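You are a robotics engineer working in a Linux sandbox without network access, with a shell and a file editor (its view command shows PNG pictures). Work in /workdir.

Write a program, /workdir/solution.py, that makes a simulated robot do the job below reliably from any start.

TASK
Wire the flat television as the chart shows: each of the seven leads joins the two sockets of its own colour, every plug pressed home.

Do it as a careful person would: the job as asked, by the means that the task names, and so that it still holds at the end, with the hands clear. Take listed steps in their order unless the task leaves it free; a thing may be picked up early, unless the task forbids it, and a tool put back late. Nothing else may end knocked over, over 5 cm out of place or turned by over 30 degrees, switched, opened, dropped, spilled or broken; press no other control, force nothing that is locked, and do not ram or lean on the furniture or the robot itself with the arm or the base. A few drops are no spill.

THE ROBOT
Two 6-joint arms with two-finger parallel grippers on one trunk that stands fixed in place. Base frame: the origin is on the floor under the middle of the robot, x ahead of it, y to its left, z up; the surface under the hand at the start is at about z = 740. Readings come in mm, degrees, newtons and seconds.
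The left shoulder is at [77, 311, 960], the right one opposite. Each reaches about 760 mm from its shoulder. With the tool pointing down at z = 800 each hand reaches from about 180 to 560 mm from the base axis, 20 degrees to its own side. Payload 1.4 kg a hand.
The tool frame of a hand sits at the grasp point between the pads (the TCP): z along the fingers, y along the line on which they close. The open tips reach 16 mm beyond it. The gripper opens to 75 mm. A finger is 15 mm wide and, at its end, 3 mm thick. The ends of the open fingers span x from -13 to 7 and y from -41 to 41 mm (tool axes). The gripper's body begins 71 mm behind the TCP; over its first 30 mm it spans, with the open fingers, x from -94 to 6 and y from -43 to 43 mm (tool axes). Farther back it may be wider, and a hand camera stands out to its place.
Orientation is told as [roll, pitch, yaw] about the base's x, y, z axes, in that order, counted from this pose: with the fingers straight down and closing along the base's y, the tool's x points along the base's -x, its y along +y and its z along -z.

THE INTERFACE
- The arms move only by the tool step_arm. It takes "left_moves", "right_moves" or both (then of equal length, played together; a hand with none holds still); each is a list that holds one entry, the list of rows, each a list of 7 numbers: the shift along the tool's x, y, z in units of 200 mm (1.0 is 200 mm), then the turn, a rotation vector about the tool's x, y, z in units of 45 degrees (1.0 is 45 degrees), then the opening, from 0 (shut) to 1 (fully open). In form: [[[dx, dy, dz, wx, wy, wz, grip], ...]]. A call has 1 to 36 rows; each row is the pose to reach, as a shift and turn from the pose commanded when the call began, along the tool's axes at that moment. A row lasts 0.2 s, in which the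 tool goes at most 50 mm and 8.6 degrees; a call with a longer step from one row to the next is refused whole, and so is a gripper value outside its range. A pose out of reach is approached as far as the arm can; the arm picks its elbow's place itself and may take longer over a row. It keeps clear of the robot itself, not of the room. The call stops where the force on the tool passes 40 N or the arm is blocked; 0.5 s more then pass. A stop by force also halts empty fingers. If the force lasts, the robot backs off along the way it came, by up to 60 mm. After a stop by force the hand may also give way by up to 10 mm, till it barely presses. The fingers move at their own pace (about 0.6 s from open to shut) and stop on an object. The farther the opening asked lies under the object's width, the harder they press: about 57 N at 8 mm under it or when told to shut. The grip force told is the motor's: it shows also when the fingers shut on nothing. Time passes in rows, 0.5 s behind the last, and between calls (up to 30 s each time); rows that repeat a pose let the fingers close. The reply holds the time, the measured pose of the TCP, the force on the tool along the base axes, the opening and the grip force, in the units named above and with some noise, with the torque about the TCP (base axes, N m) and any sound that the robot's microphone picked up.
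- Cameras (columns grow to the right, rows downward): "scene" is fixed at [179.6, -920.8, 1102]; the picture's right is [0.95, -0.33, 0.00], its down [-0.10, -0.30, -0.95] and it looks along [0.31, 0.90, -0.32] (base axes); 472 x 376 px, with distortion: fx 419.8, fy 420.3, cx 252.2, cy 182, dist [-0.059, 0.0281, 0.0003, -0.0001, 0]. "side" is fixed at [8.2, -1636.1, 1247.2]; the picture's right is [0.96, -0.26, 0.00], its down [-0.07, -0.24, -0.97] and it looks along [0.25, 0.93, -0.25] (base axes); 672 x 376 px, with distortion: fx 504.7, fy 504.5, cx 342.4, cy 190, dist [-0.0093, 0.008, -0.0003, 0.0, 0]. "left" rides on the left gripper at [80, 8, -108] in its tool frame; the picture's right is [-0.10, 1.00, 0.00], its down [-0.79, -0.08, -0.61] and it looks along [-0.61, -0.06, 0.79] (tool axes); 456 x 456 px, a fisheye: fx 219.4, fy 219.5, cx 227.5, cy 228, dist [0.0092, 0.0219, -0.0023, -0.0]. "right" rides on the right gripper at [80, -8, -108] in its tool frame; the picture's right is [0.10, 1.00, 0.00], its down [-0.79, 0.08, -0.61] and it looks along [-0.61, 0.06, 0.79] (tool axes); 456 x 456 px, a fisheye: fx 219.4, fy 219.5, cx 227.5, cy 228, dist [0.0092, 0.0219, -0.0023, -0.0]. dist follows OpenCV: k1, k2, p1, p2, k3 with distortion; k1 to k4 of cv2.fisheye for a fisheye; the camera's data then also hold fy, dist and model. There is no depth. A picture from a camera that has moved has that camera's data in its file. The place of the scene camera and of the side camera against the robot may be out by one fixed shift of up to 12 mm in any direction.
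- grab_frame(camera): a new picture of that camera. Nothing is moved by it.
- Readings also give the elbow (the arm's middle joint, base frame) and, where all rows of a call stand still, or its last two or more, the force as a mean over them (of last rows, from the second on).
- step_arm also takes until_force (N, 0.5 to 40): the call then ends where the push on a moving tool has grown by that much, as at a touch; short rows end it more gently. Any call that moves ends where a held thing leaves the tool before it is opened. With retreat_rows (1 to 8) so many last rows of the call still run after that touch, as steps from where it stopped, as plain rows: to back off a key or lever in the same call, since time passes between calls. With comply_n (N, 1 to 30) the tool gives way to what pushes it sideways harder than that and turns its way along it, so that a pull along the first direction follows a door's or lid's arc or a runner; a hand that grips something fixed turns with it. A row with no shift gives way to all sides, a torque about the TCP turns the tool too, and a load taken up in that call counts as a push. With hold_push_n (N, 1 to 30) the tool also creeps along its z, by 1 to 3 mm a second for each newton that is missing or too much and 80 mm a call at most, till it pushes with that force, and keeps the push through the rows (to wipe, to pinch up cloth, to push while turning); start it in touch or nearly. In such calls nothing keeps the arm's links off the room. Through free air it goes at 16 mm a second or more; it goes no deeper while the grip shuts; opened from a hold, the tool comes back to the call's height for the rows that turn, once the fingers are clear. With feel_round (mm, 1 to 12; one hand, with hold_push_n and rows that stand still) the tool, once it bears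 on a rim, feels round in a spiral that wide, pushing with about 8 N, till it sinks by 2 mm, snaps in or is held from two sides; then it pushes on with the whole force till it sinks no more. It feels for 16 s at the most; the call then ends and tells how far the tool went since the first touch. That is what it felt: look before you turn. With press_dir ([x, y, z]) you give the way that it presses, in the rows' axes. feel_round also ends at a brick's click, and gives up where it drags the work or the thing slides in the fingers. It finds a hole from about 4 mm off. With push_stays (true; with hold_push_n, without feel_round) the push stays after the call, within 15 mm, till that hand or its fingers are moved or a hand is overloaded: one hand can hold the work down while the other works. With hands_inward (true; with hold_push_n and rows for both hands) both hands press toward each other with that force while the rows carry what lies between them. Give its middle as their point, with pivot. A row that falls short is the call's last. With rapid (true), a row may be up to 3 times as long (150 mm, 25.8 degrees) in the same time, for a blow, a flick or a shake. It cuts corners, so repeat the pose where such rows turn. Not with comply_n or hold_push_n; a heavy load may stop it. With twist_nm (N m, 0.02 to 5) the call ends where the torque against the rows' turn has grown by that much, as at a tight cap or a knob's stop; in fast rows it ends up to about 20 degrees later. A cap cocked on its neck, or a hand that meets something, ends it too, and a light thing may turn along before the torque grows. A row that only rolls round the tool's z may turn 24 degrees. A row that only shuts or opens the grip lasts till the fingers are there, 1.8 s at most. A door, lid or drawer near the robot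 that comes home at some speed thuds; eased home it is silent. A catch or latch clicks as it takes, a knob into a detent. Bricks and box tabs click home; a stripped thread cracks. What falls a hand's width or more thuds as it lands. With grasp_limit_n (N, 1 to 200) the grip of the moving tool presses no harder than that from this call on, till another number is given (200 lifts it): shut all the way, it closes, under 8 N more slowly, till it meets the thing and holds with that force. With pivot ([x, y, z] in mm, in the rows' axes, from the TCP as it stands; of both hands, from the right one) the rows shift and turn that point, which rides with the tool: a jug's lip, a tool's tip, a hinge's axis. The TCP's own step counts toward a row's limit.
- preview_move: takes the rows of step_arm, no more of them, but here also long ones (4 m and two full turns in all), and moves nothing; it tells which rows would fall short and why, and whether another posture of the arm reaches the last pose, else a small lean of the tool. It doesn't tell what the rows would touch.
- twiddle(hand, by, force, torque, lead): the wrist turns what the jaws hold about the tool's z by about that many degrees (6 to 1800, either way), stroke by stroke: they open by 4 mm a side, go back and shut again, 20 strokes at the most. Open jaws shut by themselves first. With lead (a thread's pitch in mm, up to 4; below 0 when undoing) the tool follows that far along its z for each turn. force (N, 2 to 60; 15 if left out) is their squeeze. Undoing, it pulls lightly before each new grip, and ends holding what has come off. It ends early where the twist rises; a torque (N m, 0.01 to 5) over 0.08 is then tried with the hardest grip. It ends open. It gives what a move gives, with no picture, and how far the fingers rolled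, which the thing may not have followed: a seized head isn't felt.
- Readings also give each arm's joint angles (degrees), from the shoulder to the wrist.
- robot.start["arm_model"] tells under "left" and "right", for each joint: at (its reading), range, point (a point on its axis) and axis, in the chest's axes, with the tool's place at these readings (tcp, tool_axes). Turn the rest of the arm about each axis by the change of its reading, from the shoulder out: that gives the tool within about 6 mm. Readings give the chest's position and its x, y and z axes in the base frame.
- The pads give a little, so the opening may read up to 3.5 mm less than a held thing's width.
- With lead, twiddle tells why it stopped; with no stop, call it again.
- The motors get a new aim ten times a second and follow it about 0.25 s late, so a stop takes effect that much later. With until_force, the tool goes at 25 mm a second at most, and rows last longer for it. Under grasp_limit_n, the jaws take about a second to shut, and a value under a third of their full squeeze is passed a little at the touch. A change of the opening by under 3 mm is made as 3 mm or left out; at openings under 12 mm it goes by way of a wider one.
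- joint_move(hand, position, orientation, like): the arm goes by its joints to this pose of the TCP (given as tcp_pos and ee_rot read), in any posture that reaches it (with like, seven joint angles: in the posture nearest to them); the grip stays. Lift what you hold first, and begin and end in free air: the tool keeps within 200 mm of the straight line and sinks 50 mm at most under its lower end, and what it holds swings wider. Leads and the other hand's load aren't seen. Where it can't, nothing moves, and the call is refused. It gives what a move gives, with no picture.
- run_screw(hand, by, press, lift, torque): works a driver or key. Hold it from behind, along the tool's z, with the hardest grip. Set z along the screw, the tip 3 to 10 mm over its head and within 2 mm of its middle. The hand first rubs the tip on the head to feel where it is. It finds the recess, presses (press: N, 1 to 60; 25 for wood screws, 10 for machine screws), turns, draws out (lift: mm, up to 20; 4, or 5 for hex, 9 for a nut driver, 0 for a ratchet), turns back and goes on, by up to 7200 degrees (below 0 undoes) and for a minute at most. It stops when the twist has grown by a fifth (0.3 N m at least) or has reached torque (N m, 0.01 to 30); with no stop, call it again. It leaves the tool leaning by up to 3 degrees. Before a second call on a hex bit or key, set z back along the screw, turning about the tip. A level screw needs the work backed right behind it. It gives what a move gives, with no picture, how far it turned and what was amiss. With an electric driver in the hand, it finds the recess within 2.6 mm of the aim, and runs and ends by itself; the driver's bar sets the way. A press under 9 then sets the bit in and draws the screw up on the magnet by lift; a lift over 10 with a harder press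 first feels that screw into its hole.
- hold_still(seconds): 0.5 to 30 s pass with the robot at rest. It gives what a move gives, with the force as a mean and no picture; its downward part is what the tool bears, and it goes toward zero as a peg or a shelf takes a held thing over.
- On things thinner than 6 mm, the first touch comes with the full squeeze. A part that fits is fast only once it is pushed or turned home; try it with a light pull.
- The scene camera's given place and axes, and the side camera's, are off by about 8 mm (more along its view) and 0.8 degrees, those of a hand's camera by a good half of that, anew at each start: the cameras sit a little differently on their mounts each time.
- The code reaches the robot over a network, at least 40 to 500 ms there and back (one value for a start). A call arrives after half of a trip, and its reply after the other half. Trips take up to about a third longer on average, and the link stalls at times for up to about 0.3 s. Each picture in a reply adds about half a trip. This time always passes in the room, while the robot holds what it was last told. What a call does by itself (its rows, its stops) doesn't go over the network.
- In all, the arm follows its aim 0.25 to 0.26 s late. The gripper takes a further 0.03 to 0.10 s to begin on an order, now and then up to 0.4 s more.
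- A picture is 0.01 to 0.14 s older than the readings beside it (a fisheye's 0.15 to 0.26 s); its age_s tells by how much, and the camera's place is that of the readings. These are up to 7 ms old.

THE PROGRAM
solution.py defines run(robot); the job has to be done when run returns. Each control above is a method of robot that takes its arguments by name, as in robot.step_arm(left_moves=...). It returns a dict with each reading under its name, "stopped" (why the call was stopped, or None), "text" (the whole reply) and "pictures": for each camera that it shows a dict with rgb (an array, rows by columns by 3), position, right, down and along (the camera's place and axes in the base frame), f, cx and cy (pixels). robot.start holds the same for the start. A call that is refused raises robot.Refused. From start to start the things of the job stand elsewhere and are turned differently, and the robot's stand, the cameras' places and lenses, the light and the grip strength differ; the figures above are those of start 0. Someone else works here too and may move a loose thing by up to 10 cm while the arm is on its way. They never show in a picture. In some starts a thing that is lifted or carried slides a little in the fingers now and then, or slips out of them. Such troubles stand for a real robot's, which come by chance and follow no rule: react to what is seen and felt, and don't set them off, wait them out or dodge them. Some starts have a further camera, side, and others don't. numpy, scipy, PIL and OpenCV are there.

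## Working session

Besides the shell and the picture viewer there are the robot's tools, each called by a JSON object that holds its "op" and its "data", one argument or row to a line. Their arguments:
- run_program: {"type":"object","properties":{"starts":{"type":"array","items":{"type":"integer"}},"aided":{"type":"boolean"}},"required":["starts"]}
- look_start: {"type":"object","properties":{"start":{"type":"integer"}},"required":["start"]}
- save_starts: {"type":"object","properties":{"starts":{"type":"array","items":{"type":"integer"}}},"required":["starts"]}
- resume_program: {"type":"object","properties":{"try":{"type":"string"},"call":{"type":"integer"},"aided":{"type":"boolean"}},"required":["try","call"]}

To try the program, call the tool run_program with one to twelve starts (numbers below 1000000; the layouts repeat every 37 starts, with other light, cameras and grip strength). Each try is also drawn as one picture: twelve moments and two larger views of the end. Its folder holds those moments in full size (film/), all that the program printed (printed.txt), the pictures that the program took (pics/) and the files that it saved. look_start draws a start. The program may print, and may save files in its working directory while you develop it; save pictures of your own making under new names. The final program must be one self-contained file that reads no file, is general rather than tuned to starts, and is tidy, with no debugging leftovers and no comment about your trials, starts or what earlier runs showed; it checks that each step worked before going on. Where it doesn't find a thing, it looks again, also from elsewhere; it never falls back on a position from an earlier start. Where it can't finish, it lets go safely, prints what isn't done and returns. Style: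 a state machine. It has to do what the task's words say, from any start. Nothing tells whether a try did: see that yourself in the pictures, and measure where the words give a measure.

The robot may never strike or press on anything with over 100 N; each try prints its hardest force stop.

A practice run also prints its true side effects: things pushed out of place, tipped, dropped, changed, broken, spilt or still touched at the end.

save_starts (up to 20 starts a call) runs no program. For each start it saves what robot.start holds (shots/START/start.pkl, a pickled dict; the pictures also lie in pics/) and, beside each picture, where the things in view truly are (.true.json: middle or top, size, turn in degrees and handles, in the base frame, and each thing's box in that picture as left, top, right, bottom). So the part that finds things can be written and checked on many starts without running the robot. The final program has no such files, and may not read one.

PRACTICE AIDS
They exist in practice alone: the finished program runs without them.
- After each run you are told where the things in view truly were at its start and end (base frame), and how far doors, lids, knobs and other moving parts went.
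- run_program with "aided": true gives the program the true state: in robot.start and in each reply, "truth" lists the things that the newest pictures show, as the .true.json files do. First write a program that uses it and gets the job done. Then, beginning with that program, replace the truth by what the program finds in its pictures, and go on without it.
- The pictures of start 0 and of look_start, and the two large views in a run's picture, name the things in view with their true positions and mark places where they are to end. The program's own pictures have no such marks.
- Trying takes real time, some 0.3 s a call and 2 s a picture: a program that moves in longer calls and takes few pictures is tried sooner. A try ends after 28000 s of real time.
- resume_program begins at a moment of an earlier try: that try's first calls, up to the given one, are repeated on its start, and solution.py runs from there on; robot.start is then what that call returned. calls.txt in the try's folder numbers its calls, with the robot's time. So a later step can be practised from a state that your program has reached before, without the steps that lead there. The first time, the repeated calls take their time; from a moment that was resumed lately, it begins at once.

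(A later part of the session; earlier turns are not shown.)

```bash
cd /workdir && cat src/a_base.py src/d_move.py src/z_run.py
```

```text
"""Wire the flat television: seven leads, each between the two sockets of its colour.

A hand picks a lead up by one plug.  The hands then take plugs from each other, hanging or held, till one of them
has a grip with which it reaches the socket.  It sets the plug's tongue into the slot by sight and touch, and presses
till the plug snaps home.  Everything is found with the hands' cameras.  The class Job is the state machine:

    survey -> decide -> fetch | take_hanging | take_over | seat -> release | unplug | lay_down -> decide ...
    decide -> inspect -> decide | finish;  any Setback -> recover -> decide | lay_down | give_up

Lengths are in mm, angles in degrees, forces in N; poses are 4x4 matrices.
"""
from collections import Counter
from contextlib import suppress
from functools import cache, cached_property, partial
from itertools import product

import cv2
import numpy as np
from scipy import ndimage
from scipy.optimize import least_squares
from scipy.spatial.transform import Rotation

HANDS = ("left", "right")
OTHER = {"left": "right", "right": "left"}
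SIDE = {"left": 1, "right": -1}
X, Y, Z = np.eye(3)
TABLE_Z = 740.0


# ---------------------------------------------------------------- geometry

def norm(v):
    return np.linalg.norm(v, axis=-1)


def unit(v):
    return v / np.maximum(norm(v), 1e-9)[..., None]


def frame(rot=np.eye(3), at=(0, 0, 0)):
    rot, at = np.asarray(rot, float), np.asarray(at, float)
    pose = np.zeros(np.broadcast_shapes(rot.shape[:-2], at.shape[:-1]) + (4, 4))
    pose[..., :3, :3], pose[..., :3, 3], pose[..., 3, 3] = rot, at, 1
    return pose


def shift(*by):
    return frame(at=by[0] if len(by) == 1 else np.stack(np.broadcast_arrays(*by), -1))


def turn(axis, angle=1.0):
    """A turn about the axis by angle times the axis's length."""
    vec = np.asarray(axis, float) * np.asarray(angle, float)[..., None]
    rot = Rotation.from_rotvec(vec.reshape(-1, 3), degrees=True).as_matrix()
    return frame(rot.reshape(vec.shape[:-1] + (3, 3)))


def inv(pose):
    rot = np.swapaxes(pose[..., :3, :3], -1, -2)
    return frame(rot, -(rot @ pose[..., :3, 3:])[..., 0])


def place(pose):
    return pose[..., :3, 3]


def put(pose, points):
    """Points (n, 3) carried by one pose or by a stack of poses."""
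    return np.asarray(points, float) @ np.swapaxes(pose[..., :3, :3], -1, -2) + pose[..., None, :3, 3]


def twist(x):
    """The pose of a six-vector: a shift, then a rotation vector."""
    x = np.asarray(x, float)
    return shift(x[..., :3]) @ turn(x[..., 3:])


def untwist(pose):
    return np.r_[place(pose), Rotation.from_matrix(pose[:3, :3]).as_rotvec(degrees=True)]


def heading(vector):
    return np.degrees(np.arctan2(vector[..., 1], vector[..., 0]))


DOWN = turn(Y, 180)


def attitude(yaw, pitch, roll=0.0):
    """The tool turned from fingers-down; a positive pitch lowers its camera."""
    return turn(Z, yaw) @ turn(Y, -np.asarray(pitch)) @ DOWN @ turn(Z, roll)


def attitude_angles(tool):
    yaw, tilt, roll = Rotation.from_matrix(tool[:3, :3]).as_euler("ZYZ", degrees=True)
    return yaw, 180 - tilt, roll


# ---------------------------------------------------------------- the arms

JOINT_LOW = np.array([-148.0, -88, 16, -88, 2, -118])
JOINT_HIGH = np.array([173.0, 118, 175, 88, 178, 118])
UPPER_ARM, FOREARM, ELBOW_OFFSET = 264.0, 252.24, 13.76


def joint_frames(hand, q):
    """Each joint's frame and axis, and the tool's pose, at these joint angles."""
    s = -SIDE[hand]
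    q = np.asarray(q, float) - [0, 0, 90, 0, 90, 0]
    links = (((60, -300 * s, 960), s * Z), ((20, 0, 0), Y), ((0, 0, 264), Y),
             ((245, 0, 60), Y), ((74, 0, 0), -s * Z), ((0, 0, 0), s * X))
    pose, joints = np.eye(4), []
    for i, (offset, axis) in enumerate(links):
        pose = pose @ shift(offset) @ turn(axis, q[..., i])
        joints.append((place(pose), pose[..., :3, :3] @ axis))
    return joints, pose @ shift(166.3, 0, -44) @ turn(Y, 90)


def forward(hand, q):
    return joint_frames(hand, q)[1]


def inverse(hand, pose):
    """Joint angles for tool poses, and their margin to the nearest limit (below 0: out of reach)."""
    s = -SIDE[hand]
    wrist = put(pose, [[-44, 0, -166.3]])[..., 0, :] - [60, -300 * s, 960]
    azimuth = heading(wrist)
    local = turn(Z, -azimuth) @ pose
    swing = np.degrees(np.arcsin(np.clip(local[..., 1, 2], -1, 1)))
    dip = np.arctan2(-local[..., 2, 2], local[..., 0, 2])
    out = norm(wrist[..., :2]) - 20 - 74 * np.cos(dip)
    up = wrist[..., 2] + 74 * np.sin(dip)
    k = (out ** 2 + up ** 2 - UPPER_ARM ** 2 - FOREARM ** 2) / (2 * UPPER_ARM * FOREARM)
    bend = np.arccos(np.clip(k, -1, 1))
    shoulder = np.degrees(np.arctan2(out, up) - np.arctan2(FOREARM * np.sin(bend), UPPER_ARM + FOREARM * np.cos(bend)))
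    elbow = np.degrees(bend) + ELBOW_OFFSET
    rest = turn(Z, -swing) @ turn(Y, -np.degrees(dip)) @ local
    roll = np.degrees(np.arctan2(rest[..., 2, 1], rest[..., 1, 1]))
    q = np.stack([s * azimuth, shoulder, elbow, np.degrees(dip) - shoulder - elbow + 90, 90 - s * swing, s * roll], -1)
    margin = np.minimum(q - JOINT_LOW, JOINT_HIGH - q).min(-1)
    return q, margin - 100 * np.maximum(np.abs(k) - 1, 0)


def jacobian(hand, q, point):
    """Speed of a point on the tool (m) and the tool's turn, for each radian of each joint."""
    return np.array([np.r_[np.cross(axis, point - at) / 1000, axis] for at, axis in joint_frames(hand, q)[0]]).T


# ---------------------------------------------------------------- moving

FRICTION = np.array([0.4, 1.1, 0.8, 0.8, 0.8, 0.6])
PLAY = np.array([0.6, 0.8, 0.8, 1.5, 1.3, 2.0])
SAG = np.array([0, -0.5, -0.3, 0.2, 0, 0])
FULL_OPEN = 75.0
PARK = {hand: shift(300, 430 * SIDE[hand], 1020) @ DOWN for hand in HANDS}


class Setback(Exception):
    """A step did not work out; the state machine looks again and decides anew."""


def read_pose(reading, hand):
    rot = Rotation.from_euler("xyz", reading[hand + "_ee_rot"], degrees=True).as_matrix()
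    return frame(rot, reading[hand + "_tcp_pos"]) @ DOWN


def picture_pose(picture):
    u, _, v = np.linalg.svd(np.array([picture["right"], picture["down"], picture["along"]], float).T)
    return frame(u @ v, picture["position"])


def table_colour(view):
    """The colour that a neutral grey as bright as the table has in this picture."""
    pixels = view.rgb[view.free[..., 0] > 0]
    red, blue = (pixels[:, i] / (pixels[:, 1] + 1) for i in (0, 2))
    pixels = pixels[(red > 0.8) & (red < 1.15) & (blue > 0.78) & (blue < 1.12)]
    return np.median(pixels[pixels[:, 1] >= np.percentile(pixels[:, 1], 60)], 0) / TABLE_TINT


class Arms:
    """Both arms, commanded in joint angles, and their cameras."""

    def __init__(self, robot):
        self.robot, self.reading = robot, robot.start
        self.snapped, self.plugs_home = False, 0
        self.offset = {hand: np.zeros(6) for hand in HANDS}
        self.aim = {hand: self.joints(hand) for hand in HANDS}
        self.opening = {hand: FULL_OPEN for hand in HANDS}
        self.sag = {hand: SAG.copy() for hand in HANDS}
        self.mount = {hand: inv(read_pose(robot.start, hand)) @ picture_pose(robot.start["pictures"][hand])
                      for hand in HANDS}
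        self.balance = {hand: np.ones(3) for hand in HANDS}

    def joints(self, hand):
        return inverse(hand, read_pose(self.reading, hand))[0] + self.offset[hand]

    def tool(self, hand):
        return forward(hand, self.joints(hand))

    def gap(self, hand):
        return self.reading[hand + "_finger_gap"]

    def correct(self, offsets):
        """From now on, count each arm's joint angles with these offsets to its readings."""
        for hand in HANDS:
            self.aim[hand] = self.aim[hand] + offsets[hand] - self.offset[hand]
        self.offset = offsets

    def call(self, control, **arguments):
        """Use one of the robot's controls, and listen: a plug snaps as it goes home, and pops as it comes out."""
        reply = getattr(self.robot, control)(**arguments)
        sounds = " ".join(line for line in reply["text"].split("\n") if "heard" in line)
        self.snapped |= "snap" in sounds
        self.plugs_home += sounds.count("snap") - sounds.count("pop")
        return reply

    def look(self, hand):
        self.picture = self.call("grab_frame", camera=hand)["pictures"][hand]
        return View(self.picture, self.tool(hand), self.mount[hand], self.gap(hand), self.balance[hand])

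    def calibrate(self, hand):
        """Find a camera's colour cast and its place on the hand; it has to look at the table."""
        self.balance[hand] = np.ones(3)
        self.balance[hand] = table_colour(self.look(hand))
        view = View(self.picture, self.tool(hand), self.mount[hand], self.gap(hand), self.balance[hand])
        mount, found = calibrate_mount(view, self.mount[hand])
        if found > 0.6:
            self.mount[hand] = mount
        return found > 0.6

    def jump(self, hand, pose):
        """Go to a pose, as the readings count it, by an absolute command, which later steps count from."""
        angles = Rotation.from_matrix((pose @ DOWN)[:3, :3]).as_euler("xyz", degrees=True)
        self.reading = self.call("joint_move", hand=hand, position=place(pose).tolist(), orientation=angles.tolist(),
                                 like=list(self.reading[hand + "_joint angles"]))
        self.aim[hand] = inverse(hand, pose)[0] + self.offset[hand]

    def pin(self, hand, q):
        """Aim an arm anew at joint angles close to its own, since a move that was cut short leaves the aims unknown."""
        self.aim[hand] = self.joints(hand)
        with suppress(self.robot.Refused):
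            self.jump(hand, forward(hand, np.clip(q - self.offset[hand], JOINT_LOW + 2, JOINT_HIGH - 2)))

    def play(self, rows, firm=False):
        """Send rows of joint aims, equally many for each hand named; a firm move may be cut short."""
        for first in range(0, len(next(iter(rows.values()))), 36):
            moves, last = {}, {}
            for hand, aims in rows.items():
                aims = np.clip(aims[first:first + 36] - self.offset[hand], JOINT_LOW + 1, JOINT_HIGH - 1)
                steps = inv(forward(hand, self.aim[hand] - self.offset[hand])) @ forward(hand, aims)
                moves[hand + "_moves"] = [[[*map(float, untwist(step) / ([200] * 3 + [45] * 3)),
                                            self.opening[hand] / FULL_OPEN] for step in steps]]
                last[hand] = aims[-1] + self.offset[hand]
            self.reading = self.call("step_arm", **moves)
            self.aim.update(last)
            stopped = self.reading["stopped"] or "hand out of reach" in self.reading["text"] and "out of reach"
            if stopped:
                for hand in HANDS:
                    self.pin(hand, self.joints(hand) if hand in rows else self.aim[hand])
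                if firm and "left the tool" not in stopped and "other arm" not in stopped:
                    return
                raise Setback(f"a move was stopped ({stopped})")

    def sweep(self, stations, step=36.0, hold=1, firm=False):
        """Pass through joint angles, in step for the hands named, in rows that the robot accepts."""
        rows = {hand: [self.aim[hand]] for hand in stations}
        for goals in zip(*stations.values()):
            goals, count = {hand: goal + self.sag[hand] for hand, goal in zip(stations, goals)}, 1
            for hand, goal in goals.items():
                poses = forward(hand, np.linspace(rows[hand][-1], goal, 5))
                hops = np.array([untwist(hop) for hop in inv(poses[:-1]) @ poses[1:]])
                count = max(count, np.ceil(4 * max(norm(hops[:, :3]).max() / step, norm(hops[:, 3:]).max() / 7.6)))
            for hand, goal in goals.items():
                rows[hand] += list(np.linspace(rows[hand][-1], goal, int(count) + 1)[1:])
        self.play({hand: aims[1:] + aims[-1:] * hold for hand, aims in rows.items()}, firm)

    def glide(self, hand, *poses, step=25.0):
        self.sweep({hand: list(inverse(hand, np.array(poses))[0])}, step, firm=True)

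    def run_up(self, hand, pose, start):
        """The joint steps from a pose back to a start, each long enough to take up the joint's play."""
        away = inverse(hand, start)[0] - inverse(hand, pose)[0]
        return np.where(away < 0, -1, 1) * np.maximum(np.abs(away), PLAY)

    def close_in(self, hand, pose, away):
        """Reach a pose closely: back off, then creep up, so that friction acts the same way each time."""
        goal, drag = inverse(hand, pose)[0], -np.sign(away) * FRICTION
        creep = [goal + drag + away * share for share in (0.85, 0.6, 0.38, 0.2, 0.08, 0)]
        self.sweep({hand: [goal + away - drag] * 2 + creep}, 20, hold=2)
        self.sag[hand] = np.clip(self.sag[hand] + 0.6 * (goal - self.joints(hand)), SAG - 2.5 * PLAY, SAG + 2.5 * PLAY)

    def push(self, hand, *stages):
        """Lead the soft joints beyond poses, so that the hand presses; a stage is (pose, point, force, rows)."""
        aims = [self.aim[hand] - self.sag[hand]]
        for pose, point, force, rows in stages:
            q = inverse(hand, pose)[0]
            aims += list(np.linspace(aims[-1], q + pressing(hand, q, point, force), rows + 1)[1:])
        self.sweep({hand: aims[1:]}, hold=2, firm=True)

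    def grip(self, hand, opening):
        self.opening[hand] = opening
        self.play({hand: [self.aim[hand]] * 6})




def run(robot):
    Job(robot).run()
```

```bash
cd /workdir && cat src/e_cell.py
```

```text
# ---------------------------------------------------------------- both arms and the lead between them

class Cell:
    """The arms in the room, what they hold of the lead at hand, and the moves that have to respect both."""

    def __init__(self, robot):
        self.arms, self.room = Arms(robot), Room()
        self.colour, self.holds = None, {}

    def posture(self, hand):
        return Posture(hand, self.arms.joints(hand), self.arms.opening[hand])

    def anchors(self):
        """The backs of this lead's seated plugs."""
        return [place(self.room.socket(*key)) + (SEAT_HEIGHT + PLUG_BACK) * Z
                for key in self.room.seated if key[0] == self.colour]

    def length(self):
        """The cable's free length, which is less while it is wound round a finger."""
        return cable_length(self.colour) - 45 * any("hang" in hold.unfit for hold in self.holds.values())

    def looping(self, tools):
        """The cost of bending the lead towards a loop between the two hands; it would keep the kink."""
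        (start, out), (end, back) = (self.holds[hand].outlet(tools[hand]) for hand in HANDS)
        span = (end - start) / cable_length(self.colour)
        bending = 8 - 4 * (out * back).sum(-1) + 12 * (span * (span - out + back)).sum(-1)
        return 0.3 * lack(norm(span), 0.45) + 0.4 * lack(14 - bending, 6)

    def load_cost(self, postures):
        """The cost of pulling the held lead taut, of catching it with a hand, or of dragging it over things."""
        tools = {hand: postures[hand].tool for hand in self.holds}
        ends, cost = [self.holds[hand].outlet(tool)[0] for hand, tool in tools.items()] + self.anchors(), 0
        if tools and len(ends) > 1:
            cost = 3 * lack(self.length() - norm(ends[0] - ends[1]), 25)
        if len(tools) == 2:
            cost += self.looping(tools)
            cost += 2 * sum(self.holds[hand].winding(tools[hand], end) for hand, end in zip(tools, ends[::-1]))
        elif tools:
            (hand, tool), = tools.items()
            cable = self.free_cable(hand, tool)[..., 3::3, :]
            cost += 2 * self.holds[hand].winding(tool, cable[..., -1, :])
            cost += 0.5 * lack(postures[OTHER[hand]].distance(cable, 12), 15)
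            cost += (len(ends) == 1) * lack(self.room.headroom(cable[..., -1, :]) - PLUG_BACK - PLUG_TIP, 70)
        return cost

    def travel(self, goals, load=True):
        """Bring the hands to their goals by a way that keeps clear of everything; an arm without a goal stays."""
        start = np.concatenate([self.arms.joints(hand) for hand in HANDS])
        end = np.concatenate([inverse(hand, goals[hand])[0] if hand in goals else self.arms.joints(hand)
                              for hand in HANDS])
        free = np.repeat([hand in goals for hand in HANDS], 6)

        def course(x, count):
            t = np.linspace(0, 1, count + 2)[1:-1, None]
            paced = t + np.tanh(x[:, None, 12:]).repeat(6, -1) * np.sin(np.pi * t) / np.pi
            return start + (end - start) * paced + free * x[:, None, :12] * np.sqrt(np.sin(np.pi * t))

        def cost(x):
            q = course(x, 11)
            postures = {hand: Posture(hand, q[..., 6 * i:6 * i + 6], self.arms.opening[hand])
                        for i, hand in enumerate(HANDS)}
            total = sum(self.room.strain(postures[hand]) for hand in goals)
            total += postures["left"].crowding(postures["right"])
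            total += load * self.load_cost(postures)
            return total.mean(-1) + 0.15 * total.max(-1) + np.square(x[:, :12] / 100).sum(-1)

        x, spread = np.zeros(14), np.array([8, 8, 10, 12, 10, 12] * 2 + [0.7, 0.7])
        for enough, width, count in ((0.04, 1, 160), (0.45, 2, 400), (0.7, 2.5, 400)):
            if cost(x[None])[0] > enough:
                x, _ = optimise(cost, x, width * spread, count)
        count = int(np.clip(np.abs(end - start).max() / 8 + np.abs(x[:12]).max() / 3, 1, 9))
        q = np.vstack([course(x[None], count)[0], end])
        self.arms.sweep({hand: list(q[:, 6 * i:6 * i + 6]) for i, hand in enumerate(HANDS) if hand in goals})

    def viewpoint(self, hand, target, distance, yaw=0.0, pitch=0.0):
        """A pose, near the one asked for, from which the hand's camera has a free view of the target."""
        def poses(x):
            return shift(target) @ attitude(x[:, 0], x[:, 1]) @ shift(-CAMERA - x[:, 2:] * unit(Z - 0.12 * X))

        def cost(x):
            posture = Posture.at(hand, poses(x), self.arms.opening[hand])
            crowding = (OTHER[hand] in self.holds) * posture.crowding(self.posture(OTHER[hand]), 60)
            return self.room.strain(posture, 45) + crowding + 0.05 * np.square((x - wanted) / spread).sum(-1)

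        wanted, spread = np.array([yaw, pitch, distance]), np.array([30, 15, 40.0])
        return poses(optimise(cost, wanted, spread, 100)[0][None])[0]

    def look_at(self, hand, target, distance, yaw=0.0, pitch=0.0):
        """Take a picture of the target; the other hand makes way unless it holds the lead."""
        idle = {other: PARK[other] for other in HANDS if other not in self.holds}
        self.travel({**idle, hand: self.viewpoint(hand, target, distance, yaw, pitch)})
        return self.arms.look(hand)

    def free_cable(self, hand, tool):
        """Points on the cable from a hand to the lead's other plug, which is seated or hangs."""
        hold, anchors = self.holds[hand], self.anchors()
        start, way = hold.outlet(tool)
        if anchors:
            return cable_curve(start, way, anchors[0], Z, 13)
        return cable_curve(start, 0.45 * way, place(hold.far(tool, self.colour)) + PLUG_BACK * Z, Z, 13)

    def offering(self, holder, tool):
        """The cost of going to a stack of poses and holding the lead out there, and points on its free cable.

        A loose lead is best held well over the table, so that it would not fall to the floor if it slipped.
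        """
        room, hold = self.room, self.holds[holder]
        posture, cable = Posture.at(holder, tool, 8), self.free_cable(holder, tool)
        way = forward(holder, np.linspace(posture.q, self.arms.joints(holder), 4, endpoint=False))
        cost = room.strain(posture) + room.strain(Posture.at(holder, tool @ shift(0, 0, -45), 26))
        cost += 0.3 * lack(posture.distance(cable[:, 4:], 2), 15)
        cost += 0.8 * hold.winding(way, next(iter(self.anchors()), place(way) - 200 * Z)).max(0)
        if self.anchors():
            return cost + 2 * lack(self.length() - curve_length(cable) + 5, 22), cable
        cost += lack(room.clearance(cable[:, -1]), 125) + lack(room.headroom(cable[:, -1]), 85)
        return cost + hold.draping(tool) + 0.6 * lack(room.from_edge(cable).min(-1), 150), cable

    def meeting(self, holder, tool, plug, wanted):
        """For a stack of offers, and the poses that the plug may have in each: the other hand's cost and grip."""
        offer, pose = Posture.at(holder, tool, 8), plug @ inv(wanted.plug)
        postures = [Posture.at(OTHER[holder], pose @ shift(0, 0, -back), TAKE_GAP) for back in (0, 55)]
        return sum(self.room.strain(posture) + posture.jostling(offer) for posture in postures), pose

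    def reaching(self, holder, tool, plug, wanted):
        """The same for a hanging plug, which gives way if the gripper's body meets its cable."""
        cost, pose = self.meeting(holder, tool, plug, wanted)
        if self.colour == "white":
            cost += 0.3 * self.room.before_chart(put(pose, [CAMERA])[..., 0, :], place(plug))
        start, way = self.holds[holder].outlet(tool)
        cable = cable_curve(start, 0.45 * way, place(plug) - PLUG_BACK * plug[..., :3, 2], -0.3 * plug[..., :3, 2], 17)
        return cost + 1.5 * lack(box_distance(put(inv(pose), cable), *BEHIND_FINGERS).min(-1), 22), pose

    def plan_offer(self, holder, wanted, seen=None):
        """The cost, and poses of the holder, of the plug that hangs from it, and of the other hand as it grips.

        The cable twists as the holder turns, which makes the plug's roll a matter of chance.
        """
        hold, side, now = self.holds[holder], SIDE[holder], self.arms.tool(holder)
        drift = np.eye(4) if seen is None else inv(hold.far(now, self.colour)) @ seen
        usual, spread = np.array([350, 40 * side, 1040, -75 * side, 45, 0]), np.array([60, 70, 35, 35, 20, 55.0])
        spins = np.arange(-60, 91, 30)[:, None]

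        def rate(x):
            tool = shift(x[:, :3]) @ attitude(*x[:, 3:].T)
            plug = hold.far(tool, self.colour) @ drift
            cost = self.offering(holder, tool)[0] + 0.004 * np.square((x - usual) / spread).sum(-1)
            spun = frame((turn(Z, spins) @ plug)[..., :3, :3], place(plug))
            grips, poses = self.reaching(holder, tool, np.concatenate([spun, spun @ turn(Z, 180)]), wanted)
            turned = norm((tool - now)[:, 2, :3])
            if seen is not None:
                cost += np.square((inverse(holder, tool)[0] - self.arms.joints(holder)) / 250).sum(-1)
                cost += 0.3 * np.square(turned)
            doubt = 1000 if seen is None else 10 + 35 * turned + 0.1 * norm(place(tool - now))
            chances = np.exp(-np.square(spins / doubt) / 2)
            risks = 1.2 * np.tanh(np.minimum(grips[:6], grips[6:]) / 1.2)
            cost += (chances * risks).sum(0) / chances.sum(0) + 0.05 * grips.min(0)
            return cost, tool, plug, poses[grips.argmin(0), np.arange(len(x))]

        if seen is not None:
            return best_of(rate, [np.r_[place(now), attitude_angles(now)]], spread, 200)
        starts = [usual + [0, 0, 40, yaw * side, -5, roll * side] for yaw, roll in ((0, 0), (50, 110), (110, -70))]
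        return best_of(rate, starts, spread, 100)

    def plan_grip(self, hand, wanted, plug):
        """The cost and pose of the best grip on a hanging plug; the pads square one that is a little askew."""
        askew = np.array([*product((-1, 0, 1), (-0.5, 0, 1), np.linspace(-1, 1, 7))])
        turns = askew * [12, 8, 10 if wanted.wide else 16] @ turn(Z, 0 if wanted.wide else 90)[:3, :3]
        plugs = np.concatenate([plug @ turn(Z, roll) @ turn(-turns) for roll in (0, 180)])
        costs, poses = self.reaching(OTHER[hand], self.arms.tool(OTHER[hand])[None], plugs[:, None], wanted)
        costs = costs[:, 0] + np.tile(np.square(askew) @ [0.3, 0.2, 0.2], 2)
        best = np.argmin(costs + 0.05 * np.square(poses[:, 0] - self.arms.tool(hand))[:, :3, :3].sum((1, 2)))
        return costs[best], poses[best, 0]

    def plan_pass(self, holder, wanted):
        """The cost, and poses of the holder and of the other hand as that takes the plug out of its fingers.

        The cable must neither hide the plug from that hand nor be in its way.
        """
        hold, side, anchors = self.holds[holder], SIDE[holder], self.anchors()
        usual = np.r_[anchors[0] + 140 * Z if anchors else (350, 0, 1040), -75 * side, 60, 0]

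        def rate(x):
            tool = shift(x[:, :3]) @ attitude(*x[:, 3:].T)
            cost, cable = self.offering(holder, tool)
            grips, poses = self.meeting(holder, tool, tool @ hold.plug @ turn(Z, [[0], [180]]), wanted)
            eye = put(poses, [CAMERA - 20 * Z])
            sight = eye + np.linspace(0, 0.8, 5)[:, None] * (put(tool, [place(hold.plug)]) - eye)
            grips += 0.5 * lack(norm(cable[:, 2:, None] - sight[:, :, None]).min((2, 3)), 30)
            grips += 0.3 * np.tanh(lack(Posture.at(OTHER[holder], poses, TAKE_GAP).distance(cable[:, 3:], 2), 15))
            grips += 1.5 * wanted.winding(poses, cable[:, -1])
            cost += grips.min(0) + np.square((inverse(holder, tool)[0] - self.arms.joints(holder)) / 400).sum(-1)
            return cost, tool, poses[grips.argmin(0), np.arange(len(x))]

        starts = [usual + [0, 0, 0, yaw * side, 0, roll] for yaw in (-25, 40) for roll in (-110, 0, 110)]
        return best_of(rate, starts, np.array([70, 70, 30, 30, 25, 45.0]), 160)

    def plan_pick(self, hand, view, plug, wide, effort):
        """The cost, pose and hold of the best grip on a lying plug; effort(hand, hold) is what a hold leaves to do."""
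        room, pitch = self.room, np.degrees(np.arcsin(-plug[2, 2])) * (abs(plug[2, 2]) > 0.35)
        tilts = np.r_[54:127:11] if pitch else np.r_[54:127:11, -100:-49:10]
        holds = [Hold.usual(wide, tilt) for tilt in tilts]
        flat = shift(place(plug)) @ turn(Z, heading(plug[:3, 2])) @ turn(Y, 90 + pitch) @ turn(Z, 90 * (not wide))
        roll = roll_between(flat, plug)
        rolls = 180 * (tilts > 0) + 0.6 * roll * (abs(roll) > 28)
        tool = flat @ turn(Z, rolls) @ inv(np.array([hold.plug for hold in holds]))
        posture = Posture.at(hand, tool, PICK_GAP)
        fingers = put(tool, [(x, y, z) for x, _, z, _ in FINGER_BALLS[:6] for y in (-19, -15, -11, 11, 15, 19)])
        under = fingers * [1, 1, 0] + (plug[2, 3] - 2) * Z
        crowded = (clutter(view, self.colour, under) * ramp(fingers[..., 2] - plug[2, 3], 16, 4)).sum(-1)
        if room.off_tv(place(plug)) < 0:
            beside = posture.distance(put(room.tv, [(*xy, -5) for pair in SOCKETS.values() for xy in pair]), 11)
        else:
            beside = (room.clearance(posture.balls, False) - RADII).min(-1)
        cost = (room.strain(posture, 12, FINGERS) + room.strain(Posture.at(hand, shift(0, 0, 60) @ tool, PICK_GAP))
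                + 3 * lack(beside, 6) + np.tanh(crowded / 6) + np.square((np.abs(tilts) + pitch - 85) / 90)
                + [effort(hand, hold) for hold in holds])
        best = np.argmin(cost)
        return cost[best], tool[best], holds[best]

    def plan_glance(self, hand, tool, plug, grip, aside=True):
        """A pose near a grip from which the hand sees the plug that hangs from the other tool, clear of the fingers.

        From aside, it sees the tilt that the plug would have in that grip.
        """
        x = np.array([*product((0, -25, -50), range(-70, 71, 35), (-60, -85), range(-70, 71, 10))], float)
        poses = plug @ turn(Z, x[:, 3]) @ inv(plug) @ grip @ shift(x[:, :3])
        posture, holder, eye = Posture.at(hand, poses, TAKE_GAP), Posture.at(OTHER[hand], tool, 8), put(poses, [CAMERA])
        sight = eye + np.linspace(0, 0.8, 7)[:, None] * (place(plug) - eye)
        cost = (self.room.strain(posture) + posture.crowding(holder, 25) + lack(holder.distance(sight, 0), 20)
                + lack(posture.distance(self.free_cable(OTHER[hand], tool)[4:], 2), 45)
                + 4 * aside * lack(np.abs(unit(place(plug) - eye[:, 0]) @ grip[:3, 1]), 0.85)
                + np.square((x + [50, 0, 70, 0]) / [90, 400, 200, 200]).sum(-1))
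        return poses[np.argmin(cost)]

    def plan_lowering(self, hand, tool):
        """A pose in which a hand's end of the lead hangs almost straight down from the other hand at this pose."""
        hold, other, now = self.holds[hand], self.holds[OTHER[hand]], {name: self.arms.joints(name) for name in HANDS}
        keeper, (start, out) = Posture.at(OTHER[hand], tool, 2), other.outlet(tool)
        length, spread = cable_length(self.colour), np.array([40, 40, 10, 10, 120.0])

        def rate(x):
            line = shift(start) @ DOWN @ turn(x[:, :3] * [1, 1, 0])
            bend = np.arccos(np.clip(line[:, :3, 2] @ out, -1, 1))
            plug = (line @ shift(0, 0, length - 25 - 20 * (bend - np.sin(bend)))
                    @ turn(x[:, 2:] * [1, 1, 0]) @ turn(Z, x[:, 4]) @ shift(0, 0, PLUG_BACK))
            pose = plug @ inv(hold.plug)
            postures = [Posture.at(hand, pose @ shift(0, 0, -back), 26) for back in (0, 45)]
            cost = 1.5 * sum(self.room.strain(posture) + keeper.crowding(posture) for posture in postures)
            cost += lack(self.room.headroom(place(plug)), 60) + 0.04 * np.square(x[:, :4] / spread[:4]).sum(-1)
            cost += lack(keeper.distance(put(line, np.outer((0.3, 0.5, 0.7), length * Z)), 2), 10)
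            for share in (0.35, 0.65):
                on_the_way = {posture.hand: forward(posture.hand, share * posture.q + (1 - share) * now[posture.hand])
                              for posture in (keeper, postures[0])}
                cost += self.looping(on_the_way) / 2
            return cost + np.square((postures[0].q - now[hand]) / 500).sum(-1), pose

        return best_of(rate, np.outer(range(0, 360, 90), np.eye(5)[4]), spread, 120)[1]

    def plan_escort(self, berth, sides, slack=15):
        """The pose in which the helper keeps its end of the lead slack while the other hand seats its plug."""
        helper, tv = OTHER[berth.hand], self.room.tv
        busy = [berth.postures(tv, lean).q for lean in sides]
        busy += [berth.aims(tv, np.outer((12, 30), berth.thrust(tv)[1])).q]
        busy += [berth.aims(tv, berth.cornering(np.sign(lean)), LEAN, lean).q for lean in sides]
        busy, hold = Posture(berth.hand, np.vstack(busy)[:, None], 22), self.holds[helper]
        back = place(berth.seated(tv)) + PLUG_BACK * Z
        usual = np.r_[back + [0, 80 * SIDE[helper], 110], -75 * SIDE[helper], 60, 0]
        spread = np.array([55, 55, 30, 35, 22, 45.0])

        def cost(x):
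            tool = shift(x[:, :3]) @ attitude(*x[:, 3:].T)
            posture = Posture.at(helper, tool, self.arms.opening[helper])
            cable = cable_curve(*hold.outlet(tool), back, Z)
            spare = self.length() - curve_length(cable)
            return (self.room.strain(posture) + posture.crowding(busy, 50).max(0) + 2 * lack(spare + 20 - slack, 20)
                    + hold.winding(tool, back) + berth.hold.winding(busy.tool, cable[:, 0]).max(0)
                    + lack(self.room.headroom(place(tool @ hold.plug)), 60)
                    + 0.02 * np.square((x - usual) / spread).sum(-1))

        x, _ = optimise(cost, usual, spread)
        return shift(x[:3]) @ attitude(*x[3:])
```

```bash
cd /workdir && sed -n 1,345p src/f_job.py
```

```text
# ---------------------------------------------------------------- the job

EMPTY_GAP, CABLE_GAP = 0.25, 4.0
TOUCH_HEIGHT = 1.6
# The views of the television from which an arm is calibrated: yaw, pitch, distance, and how far aside it looks.
SURVEY_VIEWS = ((0, 5, 360, 0), (-45, 20, 270, 0), (15, 0, 250, 70), (-90, 25, 230, -50), (-85, 45, 190, 0))
# The views in which each hand looks over the seated plugs: the point that it looks at, yaw and pitch.
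INSPECTION_VIEWS = ((50, 90, 0, 10), (-50, 110, 0, 20), (-50, 110, -60, 10), (50, 70, -60, 25))
# Small turns of a grip that may bring it within the joints' limits.
NUDGES = np.array([*product((0, -2, 2, -4, 4), repeat=3)])
MOST_SETBACKS, MISSES_PER_TURN = 24, 6

# Each go at a socket: how far behind and beside the slot's middle the tip lands, and how far the plug leans.
NARROW_LANDINGS = ((5, 2.6, LEAN), (5, 3, LEAN), (1.5, 2.6, LEAN + 3),
                   (8.5, 2.2, LEAN + 3), (5, 3.5, LEAN + 5), (-2, 2.6, LEAN))
WIDE_LANDINGS = ((5.5, 4, LEAN + 2), (5.5, 4, LEAN + 2), (2, 4, LEAN + 5),
                 (9, 4, LEAN - 2), (6, 4, LEAN + 9), (-1, 4, LEAN))
# Each push on a plug that has entered: the force, and the leans and spins through which the plug is rocked.
PUSHES = ((22, [(0, 0, 0)]), (24, [(0, 0, 5), (0, 0, -5), (0, 0, 0)]), (28, [(-4, 0, 0), (4, 3, 0), (0, -3, 0)]),
          (32, [(0, 0, 8), (0, 0, -8), (0, 0, 0)]), (37, [(0, 0, 0)]))


class Job(Cell):
    """The state machine: each state is a method that does one step, checks it, and returns the next state."""

    def __init__(self, robot):
        super().__init__(robot)
        self.order, self.lies, self.decoys, self.fallen, self.kinked = [], {}, [], set(), set()
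        self.hand = self.wanted = self.berth = self.seen_tv = self.failed = None
        self.setbacks, self.misses, self.grudges, self.in_a_row = Counter(), Counter(), Counter(), 0
        self.depth = dict.fromkeys(HANDS, 0.0)

    def run(self):
        state = self.survey
        while state:
            try:
                state, done = state(), state
                if done not in (self.decide, self.recover):
                    self.in_a_row = 0
            except (Setback, self.arms.robot.Refused, ArithmeticError, LookupError, ValueError) as setback:
                print(f"{self.colour or 'start'}, {state.__name__}: {setback}")
                self.setbacks[self.colour] += 1
                self.failed, self.in_a_row = state, self.in_a_row + 1
                state = self.recover if self.setbacks[self.colour] < MOST_SETBACKS + 6 else self.give_up
        missing = [colour for colour in SOCKETS if not self.wired(colour)]
        print(f"Not wired: {', '.join(missing)}." if missing else "All seven leads are wired.")

    def wired(self, colour):
        return {(colour, 0), (colour, 1)} <= self.room.seated

    def plugs_out(self):
        """How many of the seated plugs were heard to come out again."""
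        return max(len(self.room.seated) - self.arms.plugs_home, 0)

    # ---- looking round and deciding

    def survey(self):
        """Calibrate cameras and arms on the television, find the leads, and settle their order."""
        arms, room = self.arms, self.room
        for hand in HANDS:
            arms.jump(hand, PARK[hand])
        for hand in HANDS:
            arms.grip(hand, FULL_OPEN)
            for x in (330, 420, 500):
                if arms.calibrate(hand):
                    break
                self.look_at(hand, (x, 480 * SIDE[hand], TABLE_Z), 330)
        sightings = []
        for hand in HANDS:
            side = SIDE[hand]
            for yaw, pitch, distance, aside in SURVEY_VIEWS:
                known = any(seen[0] == hand for seen in sightings)
                view = self.look_at(hand, put(room.tv, [(0, aside * side, 0)])[0], distance, yaw * side, pitch)
                tv, found = find_tv(view, room.tv, 15 if known else 80)
                if found > 0.6:
                    sightings.append((hand, arms.joints(hand) - arms.offset[hand], inv(view.tool) @ tv))
                    offsets, room.tv = fit_offsets(sightings, tv)
                    arms.correct(offsets)
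        if min(sum(seen[0] == hand for seen in sightings) for hand in HANDS) < 3:
            raise Setback("the television was not seen well enough")
        scores = dict.fromkeys(SOCKETS, 0.45)
        for x in (290, 500):
            middle = place(room.tv)[1]
            self.travel({hand: self.viewpoint(hand, (x, middle + 340 * SIDE[hand], TABLE_Z), 360) for hand in HANDS})
            for view in [arms.look(hand) for hand in HANDS]:
                for colour in (colour for colour in SOCKETS if scores[colour] < 0.9):
                    path, score = find_lead(view, colour, room.on_table)
                    if score > scores[colour]:
                        scores[colour], self.lies[colour] = score, path.mean(0)
        self.order = plan_order(room)
        return self.decide

    def nearer(self, point):
        return "left" if point[1] > place(self.room.tv)[1] else "right"

    def decide(self):
        """Choose the lead, the way to wire it and the next step, from what is seated and what is held."""
        if not self.holds:
            waiting = self.waiting()
            if self.plugs_out() or not waiting:
                self.colour = None
                return self.inspect
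            colour = min(waiting, key=lambda colour: self.misses[colour] // MISSES_PER_TURN)
            self.colour, self.in_a_row = colour, self.in_a_row * (colour == self.colour)
        ways = self.ways()
        if not self.holds:
            self.berth = ways[0][1]
            return self.unplug if self.anchors() else self.fetch
        cost, self.berth, take = self.best_way(self.holds, ways)
        if cost > ways[0][0] + 5:
            return self.lay_down
        if not take:
            return self.seat
        self.hand, self.wanted, hanging = take
        return self.take_hanging if hanging else self.take_over

    def waiting(self):
        return [colour for colour in self.order if not self.wired(colour) and self.setbacks[colour] < MOST_SETBACKS]

    def ways(self):
        """The ways to wire the lead at hand, from the cheapest on; berths at which something went wrong cost more."""
        return sorted(((cost + self.grudges[first.name] + self.grudges[second.name], first, second)
                       for cost, first, second in wirings(self.room, self.colour)), key=lambda way: way[0])[:40]

    def best_way(self, holds, ways):
        """From these holds on: the least cost, the berth that is next to serve, and the take that comes before that."""
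        choices = []
        for cost, *berths in ways:
            berths = [berth for berth in berths if berth.key not in self.room.seated]
            goals = tuple((berth.hand, berth.hold) for berth in berths)
            effort, take = route(tuple(map(holds.get, HANDS)), goals, self.colour in self.kinked)
            choices.append((cost + effort, berths[0], take))
        return min(choices, key=lambda choice: choice[0])

    # ---- fetching a lead

    def locate(self):
        """Find the lead at hand; returns a view of it, its courses from each plug on, and the ground under it."""
        room, colour, fallen, best = self.room, self.colour, self.colour in self.fallen, (0.0,)
        beside = [flat_ground(np.array([x, place(room.tv)[1] + side * y, 0]))
                  for y in (300, 480) for x in (290, 500) for side in (1, -1)]
        spots = [*beside, *put(room.tv, [(0, 90, 0), (0, -90, 0)])]
        if colour in self.lies:
            spots = sorted([self.lies[colour] - 30 * X, *spots], key=lambda spot: norm(spot - self.lies[colour]))
        if not fallen:
            spots.sort(key=lambda spot: room.off_tv(spot) < -20)
        alike = [place(room.socket(name, index))
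                 for name, index in product(SOCKETS, (0, 1)) if HUES.get(name) == HUES.get(colour)]

        def on_tv(points):
            """The sockets are left out, since they look like plugs of their colour."""
            return (room.off_tv(points) < 5) & (norm(points[..., None, :] - alike).min(-1) > 17)

        for count, spot in enumerate(spots):
            hand, searches = self.nearer(spot), [(find_lead, room.on_table, flat_ground)]
            if room.off_tv(spot) < (60 if fallen else -20) and colour != "white":
                searches.append((find_lead, lambda points: on_tv(points) | room.on_table(points), room.ground))
            if fallen:
                searches += [(find_loose_plug, room.on_table, flat_ground), (find_loose_plug, on_tv, room.ground)]
            self.arms.opening[hand] = FULL_OPEN
            view = self.look_at(hand, room.ground(spot), 320)
            for find, allowed, ground in searches:
                if find == find_lead or best[0] < 0.8:
                    path, score = find(view, colour, allowed, ground, self.decoys)
                    if score > best[0]:
                        best = score, view, [path, path[::-1]] if find == find_lead else [path], ground
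            if best[0] > max(0.74 - 0.04 * count, 0.5):
                break
        if best[0] < 0.35:
            self.decoys.clear()
            self.fallen.add(colour)
            raise Setback("the lead was not found")
        self.lies[colour] = best[2][0].mean(0)
        return best[1:]

    def fetch(self):
        """Pick the lead up by one of its plugs."""
        arms, ways = self.arms, self.ways()

        @cache
        def effort(hand, hold):
            return self.best_way({hand: hold}, ways)[0] - ways[0][0] + 0.1 * self.in_a_row * RANDOM.normal()

        view, courses, ground = self.locate()
        picks = [(*self.plan_pick(hand, view, lying_plug(path), False, effort), hand, path)
                 for path in courses for hand in HANDS]
        cost, tool, _, hand, course = min(picks, key=lambda pick: pick[0])
        if cost > 8:
            self.decoys += [path[0] for path in courses]
            raise Setback("the lead lies out of reach")
        arms.opening[hand] = PICK_GAP
        self.travel({hand: shift(0, 0, 40) @ tool @ shift(0, 0, -35), OTHER[hand]: PARK[OTHER[hand]]})
        arms.glide(hand, tool @ shift(0, 0, -45))
        view = arms.look(hand)
        find = find_loose_plug if self.colour in self.fallen else partial(find_lead, whole=False)
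        path, score = find(view, self.colour, lambda points: norm(points - course[0]) < 28, ground)
        plug, fit = (None, 0) if path is None else find_lying_plug(view, self.colour, path)
        if score < 0.4 or self.in_a_row:
            self.decoys.append(course[0])
        if score < 0.4 and fit < 0.5:
            raise Setback("the lead is no longer there")
        plug = plug if fit > 0.4 else lying_plug(path)
        height = lying_plug(path)[2, 3] + 9 * ramp(abs(plug[2, 2]), 0.2, 1)
        plug = at_height(view, plug, height)

        def see(plug, _):
            view = arms.look(hand)
            seen = self.spot(view, plug, (5, 5, 4, 2, 2, 4))
            return None if seen is None else at_height(view, seen, height)

        _, tool, self.wanted = self.plan_pick(hand, view, plug, abs(plug[2, 0]) > 1.13 * abs(plug[2, 1]), effort)
        self.take(hand, plug, tool, see)
        arms.glide(hand, shift(0, 0, 30) @ arms.tool(hand), step=12)
        self.decoys = []
        over = place(tool) + (course[-1] - course[0]) * [0.55, 0.55, 0] + 285 * Z

        def rate(x):
            lifted = shift(over + x[:, :3]) @ attitude(heading(-tool[:3, 0]), x[:, 3])
            return self.room.strain(Posture.at(hand, lifted, 13)) + np.square(x / [200, 200, 60, 150]).sum(-1), lifted

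        self.travel({hand: best_of(rate, [np.zeros(4)], np.array([50, 50, 15, 20.0]), 100)[1]}, load=False)
        self.check_grasp(hand)
        return self.decide

    # ---- taking a plug

    def spot(self, view, plug, *spreads, plane=None):
        """The plug's pose in a picture, or None; it is sought more widely till it fits well.

        One picture hardly shows how its axis tilts toward the camera; that is settled by the plane in which a picture
        from another side showed the axis.
        """
        best, score = None, 0.4
        for spread in spreads:
            if score < 0.62:
                best, score = max((best, score), find_plug(view, self.colour, plug, spread), key=lambda fit: fit[1])
        if best is None:
            return None
        axis, line = best[:3, 2], np.cross(axis_plane(view, best), 0 * Z if plane is None else plane)
        if norm(line) > 0.4:
            tilt = turn(np.cross(axis, unit(line) * np.sign(line @ axis)), np.degrees(1))
            return frame((tilt @ best)[:3, :3], place(best))
        return best

    def take(self, hand, plug, goal, see, hanging=False):
        """Steer the open fingers to the wanted grip, and shut them; see(plug, back) looks for the plug on the way."""
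        arms, wanted, target, unseen = self.arms, self.wanted, place(plug), 0
        for back in (26, 12, 0, 0, 0, 0):
            better = self.plan_grip(hand, wanted, plug)[1] if hanging and back else goal
            if norm(untwist(inv(goal) @ better)[3:]) < 30:
                goal = better
            if back or norm(place(plug) - target) < 9:
                target = place(plug)
            elif hanging:
                # The gripper's body has met the cable; laid flatter, it stands back from it.
                goal = goal @ turn(Y, -3)
            goals = frame((turn(NUDGES) @ goal)[:, :3, :3], target) @ shift(-place(wanted.plug))
            goal = goals[np.argmin(lack(inverse(hand, goals)[1], 4) + np.square(NUDGES / 15).sum(-1))]
            if inverse(hand, goal)[1] < 2:
                raise Setback("the plug is out of reach")
            arms.close_in(hand, goal @ shift(0, 0, -back), arms.run_up(hand, goal, goal @ shift(0, 0, -16)))
            seen = see(plug, back)
            plug, unseen = (plug, unseen + 1) if seen is None else (seen, unseen)
            miss = norm(place(inv(arms.tool(hand)) @ plug - wanted.plug) / [2, 3, 2.5])
            if not back and miss < 1.2:
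                break
        if miss > 3.5 or unseen > 2 and hanging:
            raise Setback("the fingers do not get round the plug")
        hold = Hold(inv(arms.tool(hand)) @ plug)
        arms.grip(hand, 0)
        if not (self.holds or wanted.fills(arms.gap(hand))):
            wanted = Hold.usual(not wanted.wide, round(wanted.tilt))
        if not wanted.fills(arms.gap(hand)):
            self.let_go(hand, TAKE_GAP if hanging else PICK_GAP)
            raise Setback("the plug is not well between the fingers")
        self.holds[hand] = hold.squared(wanted.wide)

    def measure_grasp(self, hand, view, doubt):
        """Find how the plug sits in the fingers; returns whether it was made out.

        Its distance from the camera and its tilt show poorly, so they only change as far as they are in doubt.  A new
        pose has to fit better than the old one, since shadows and cables can mislead the fit.
        """
        hold = self.holds[hand]
        prior = view.tool @ hold.squared(hold.wide).plug

        def fit(play, along):
            tilt = play ** 2 / 3
            spread = (play, 0.5, along, 0.7, tilt, 0.7) if hold.wide else (0.5, play, along, tilt, 0.7, 0.7)
            plug, _ = find_plug(view, self.colour, prior, spread)
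            return plug, edge_share(view, self.colour, plug)

        plug, found = fit(doubt, 2)
        moved, unmoved = norm(place(plug - prior)), edge_share(view, self.colour, prior)
        if unmoved > found + 0.1 - 0.05 * min(moved, 3):
            plug, found = prior, unmoved
        if found < 0.45 or moved > 2:
            for slid, better in (fit(3.0, along) for along in (2, 4)):
                better -= 0.06 + np.square(place(slid - prior) @ unit(place(prior) - view.eye) / 25)
                if better > found:
                    plug, found = slid, better
        seen, gap = Hold(inv(view.tool) @ plug, hold.unfit), self.arms.gap(hand)
        if found < 0.25 or hold.fills(gap) and not seen.fills(gap):
            return False
        self.holds[hand] = seen
        return True

    def check_grasp(self, hand):
        """See whether a plug that was carried is still in the fingers, and how it sits now."""
        if self.arms.gap(hand) < CABLE_GAP:
            raise Setback("the plug has slipped out of the fingers")
        self.measure_grasp(hand, self.arms.look(hand), 0.7)

    def let_go(self, hand, opening):
        """Open a hand and draw it back."""
        self.holds.pop(hand, None)
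        if self.arms.opening[hand] != opening:
            self.arms.grip(hand, opening)
        tool = self.arms.tool(hand)
        self.arms.glide(hand, tool @ shift(0, 0, -20), tool @ shift(0, 0, -45), step=15)

    def lower(self, hand, tool=None):
        """Let one hand's end of the lead down till it hangs from the other hand, which goes to this pose."""
        if tool is None:
            tool = self.plan_offer(OTHER[hand], Hold.usual(False, EASY_TILT))[1]
        self.travel({OTHER[hand]: tool, hand: self.plan_lowering(hand, tool)})
        self.let_go(hand, TAKE_GAP)
        self.setbacks[self.colour] += 0.5

    def take_hanging(self):
        """A hand takes the plug that hangs from the other hand, which turns it till it can be gripped."""
        arms, hand, wanted, seen = self.arms, self.hand, self.wanted, None
        wide = (18, 18, 18, 14, 14, 60), (30, 30, 30, 25, 25, 60), (32, 32, 30, 50, 50, 60)
        close = (8, 8, 6, 8, 8, 25), (16, 16, 14, 18, 18, 60)

        def see(plane, plug, back):
            return self.spot(arms.look(hand), plug, (6, 6, 5, 3, 3, 12 + back / 2), (12, 12, 9, 9, 9, 30), plane=plane)

        for limit in np.arange(0.8, 1.7, 0.1):
            cost, tool, plug, grip = self.plan_offer(OTHER[hand], wanted, seen)
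            if cost > 5:
                break
            if hand in self.holds:
                self.lower(hand, tool)
            arms.opening[hand] = TAKE_GAP
```

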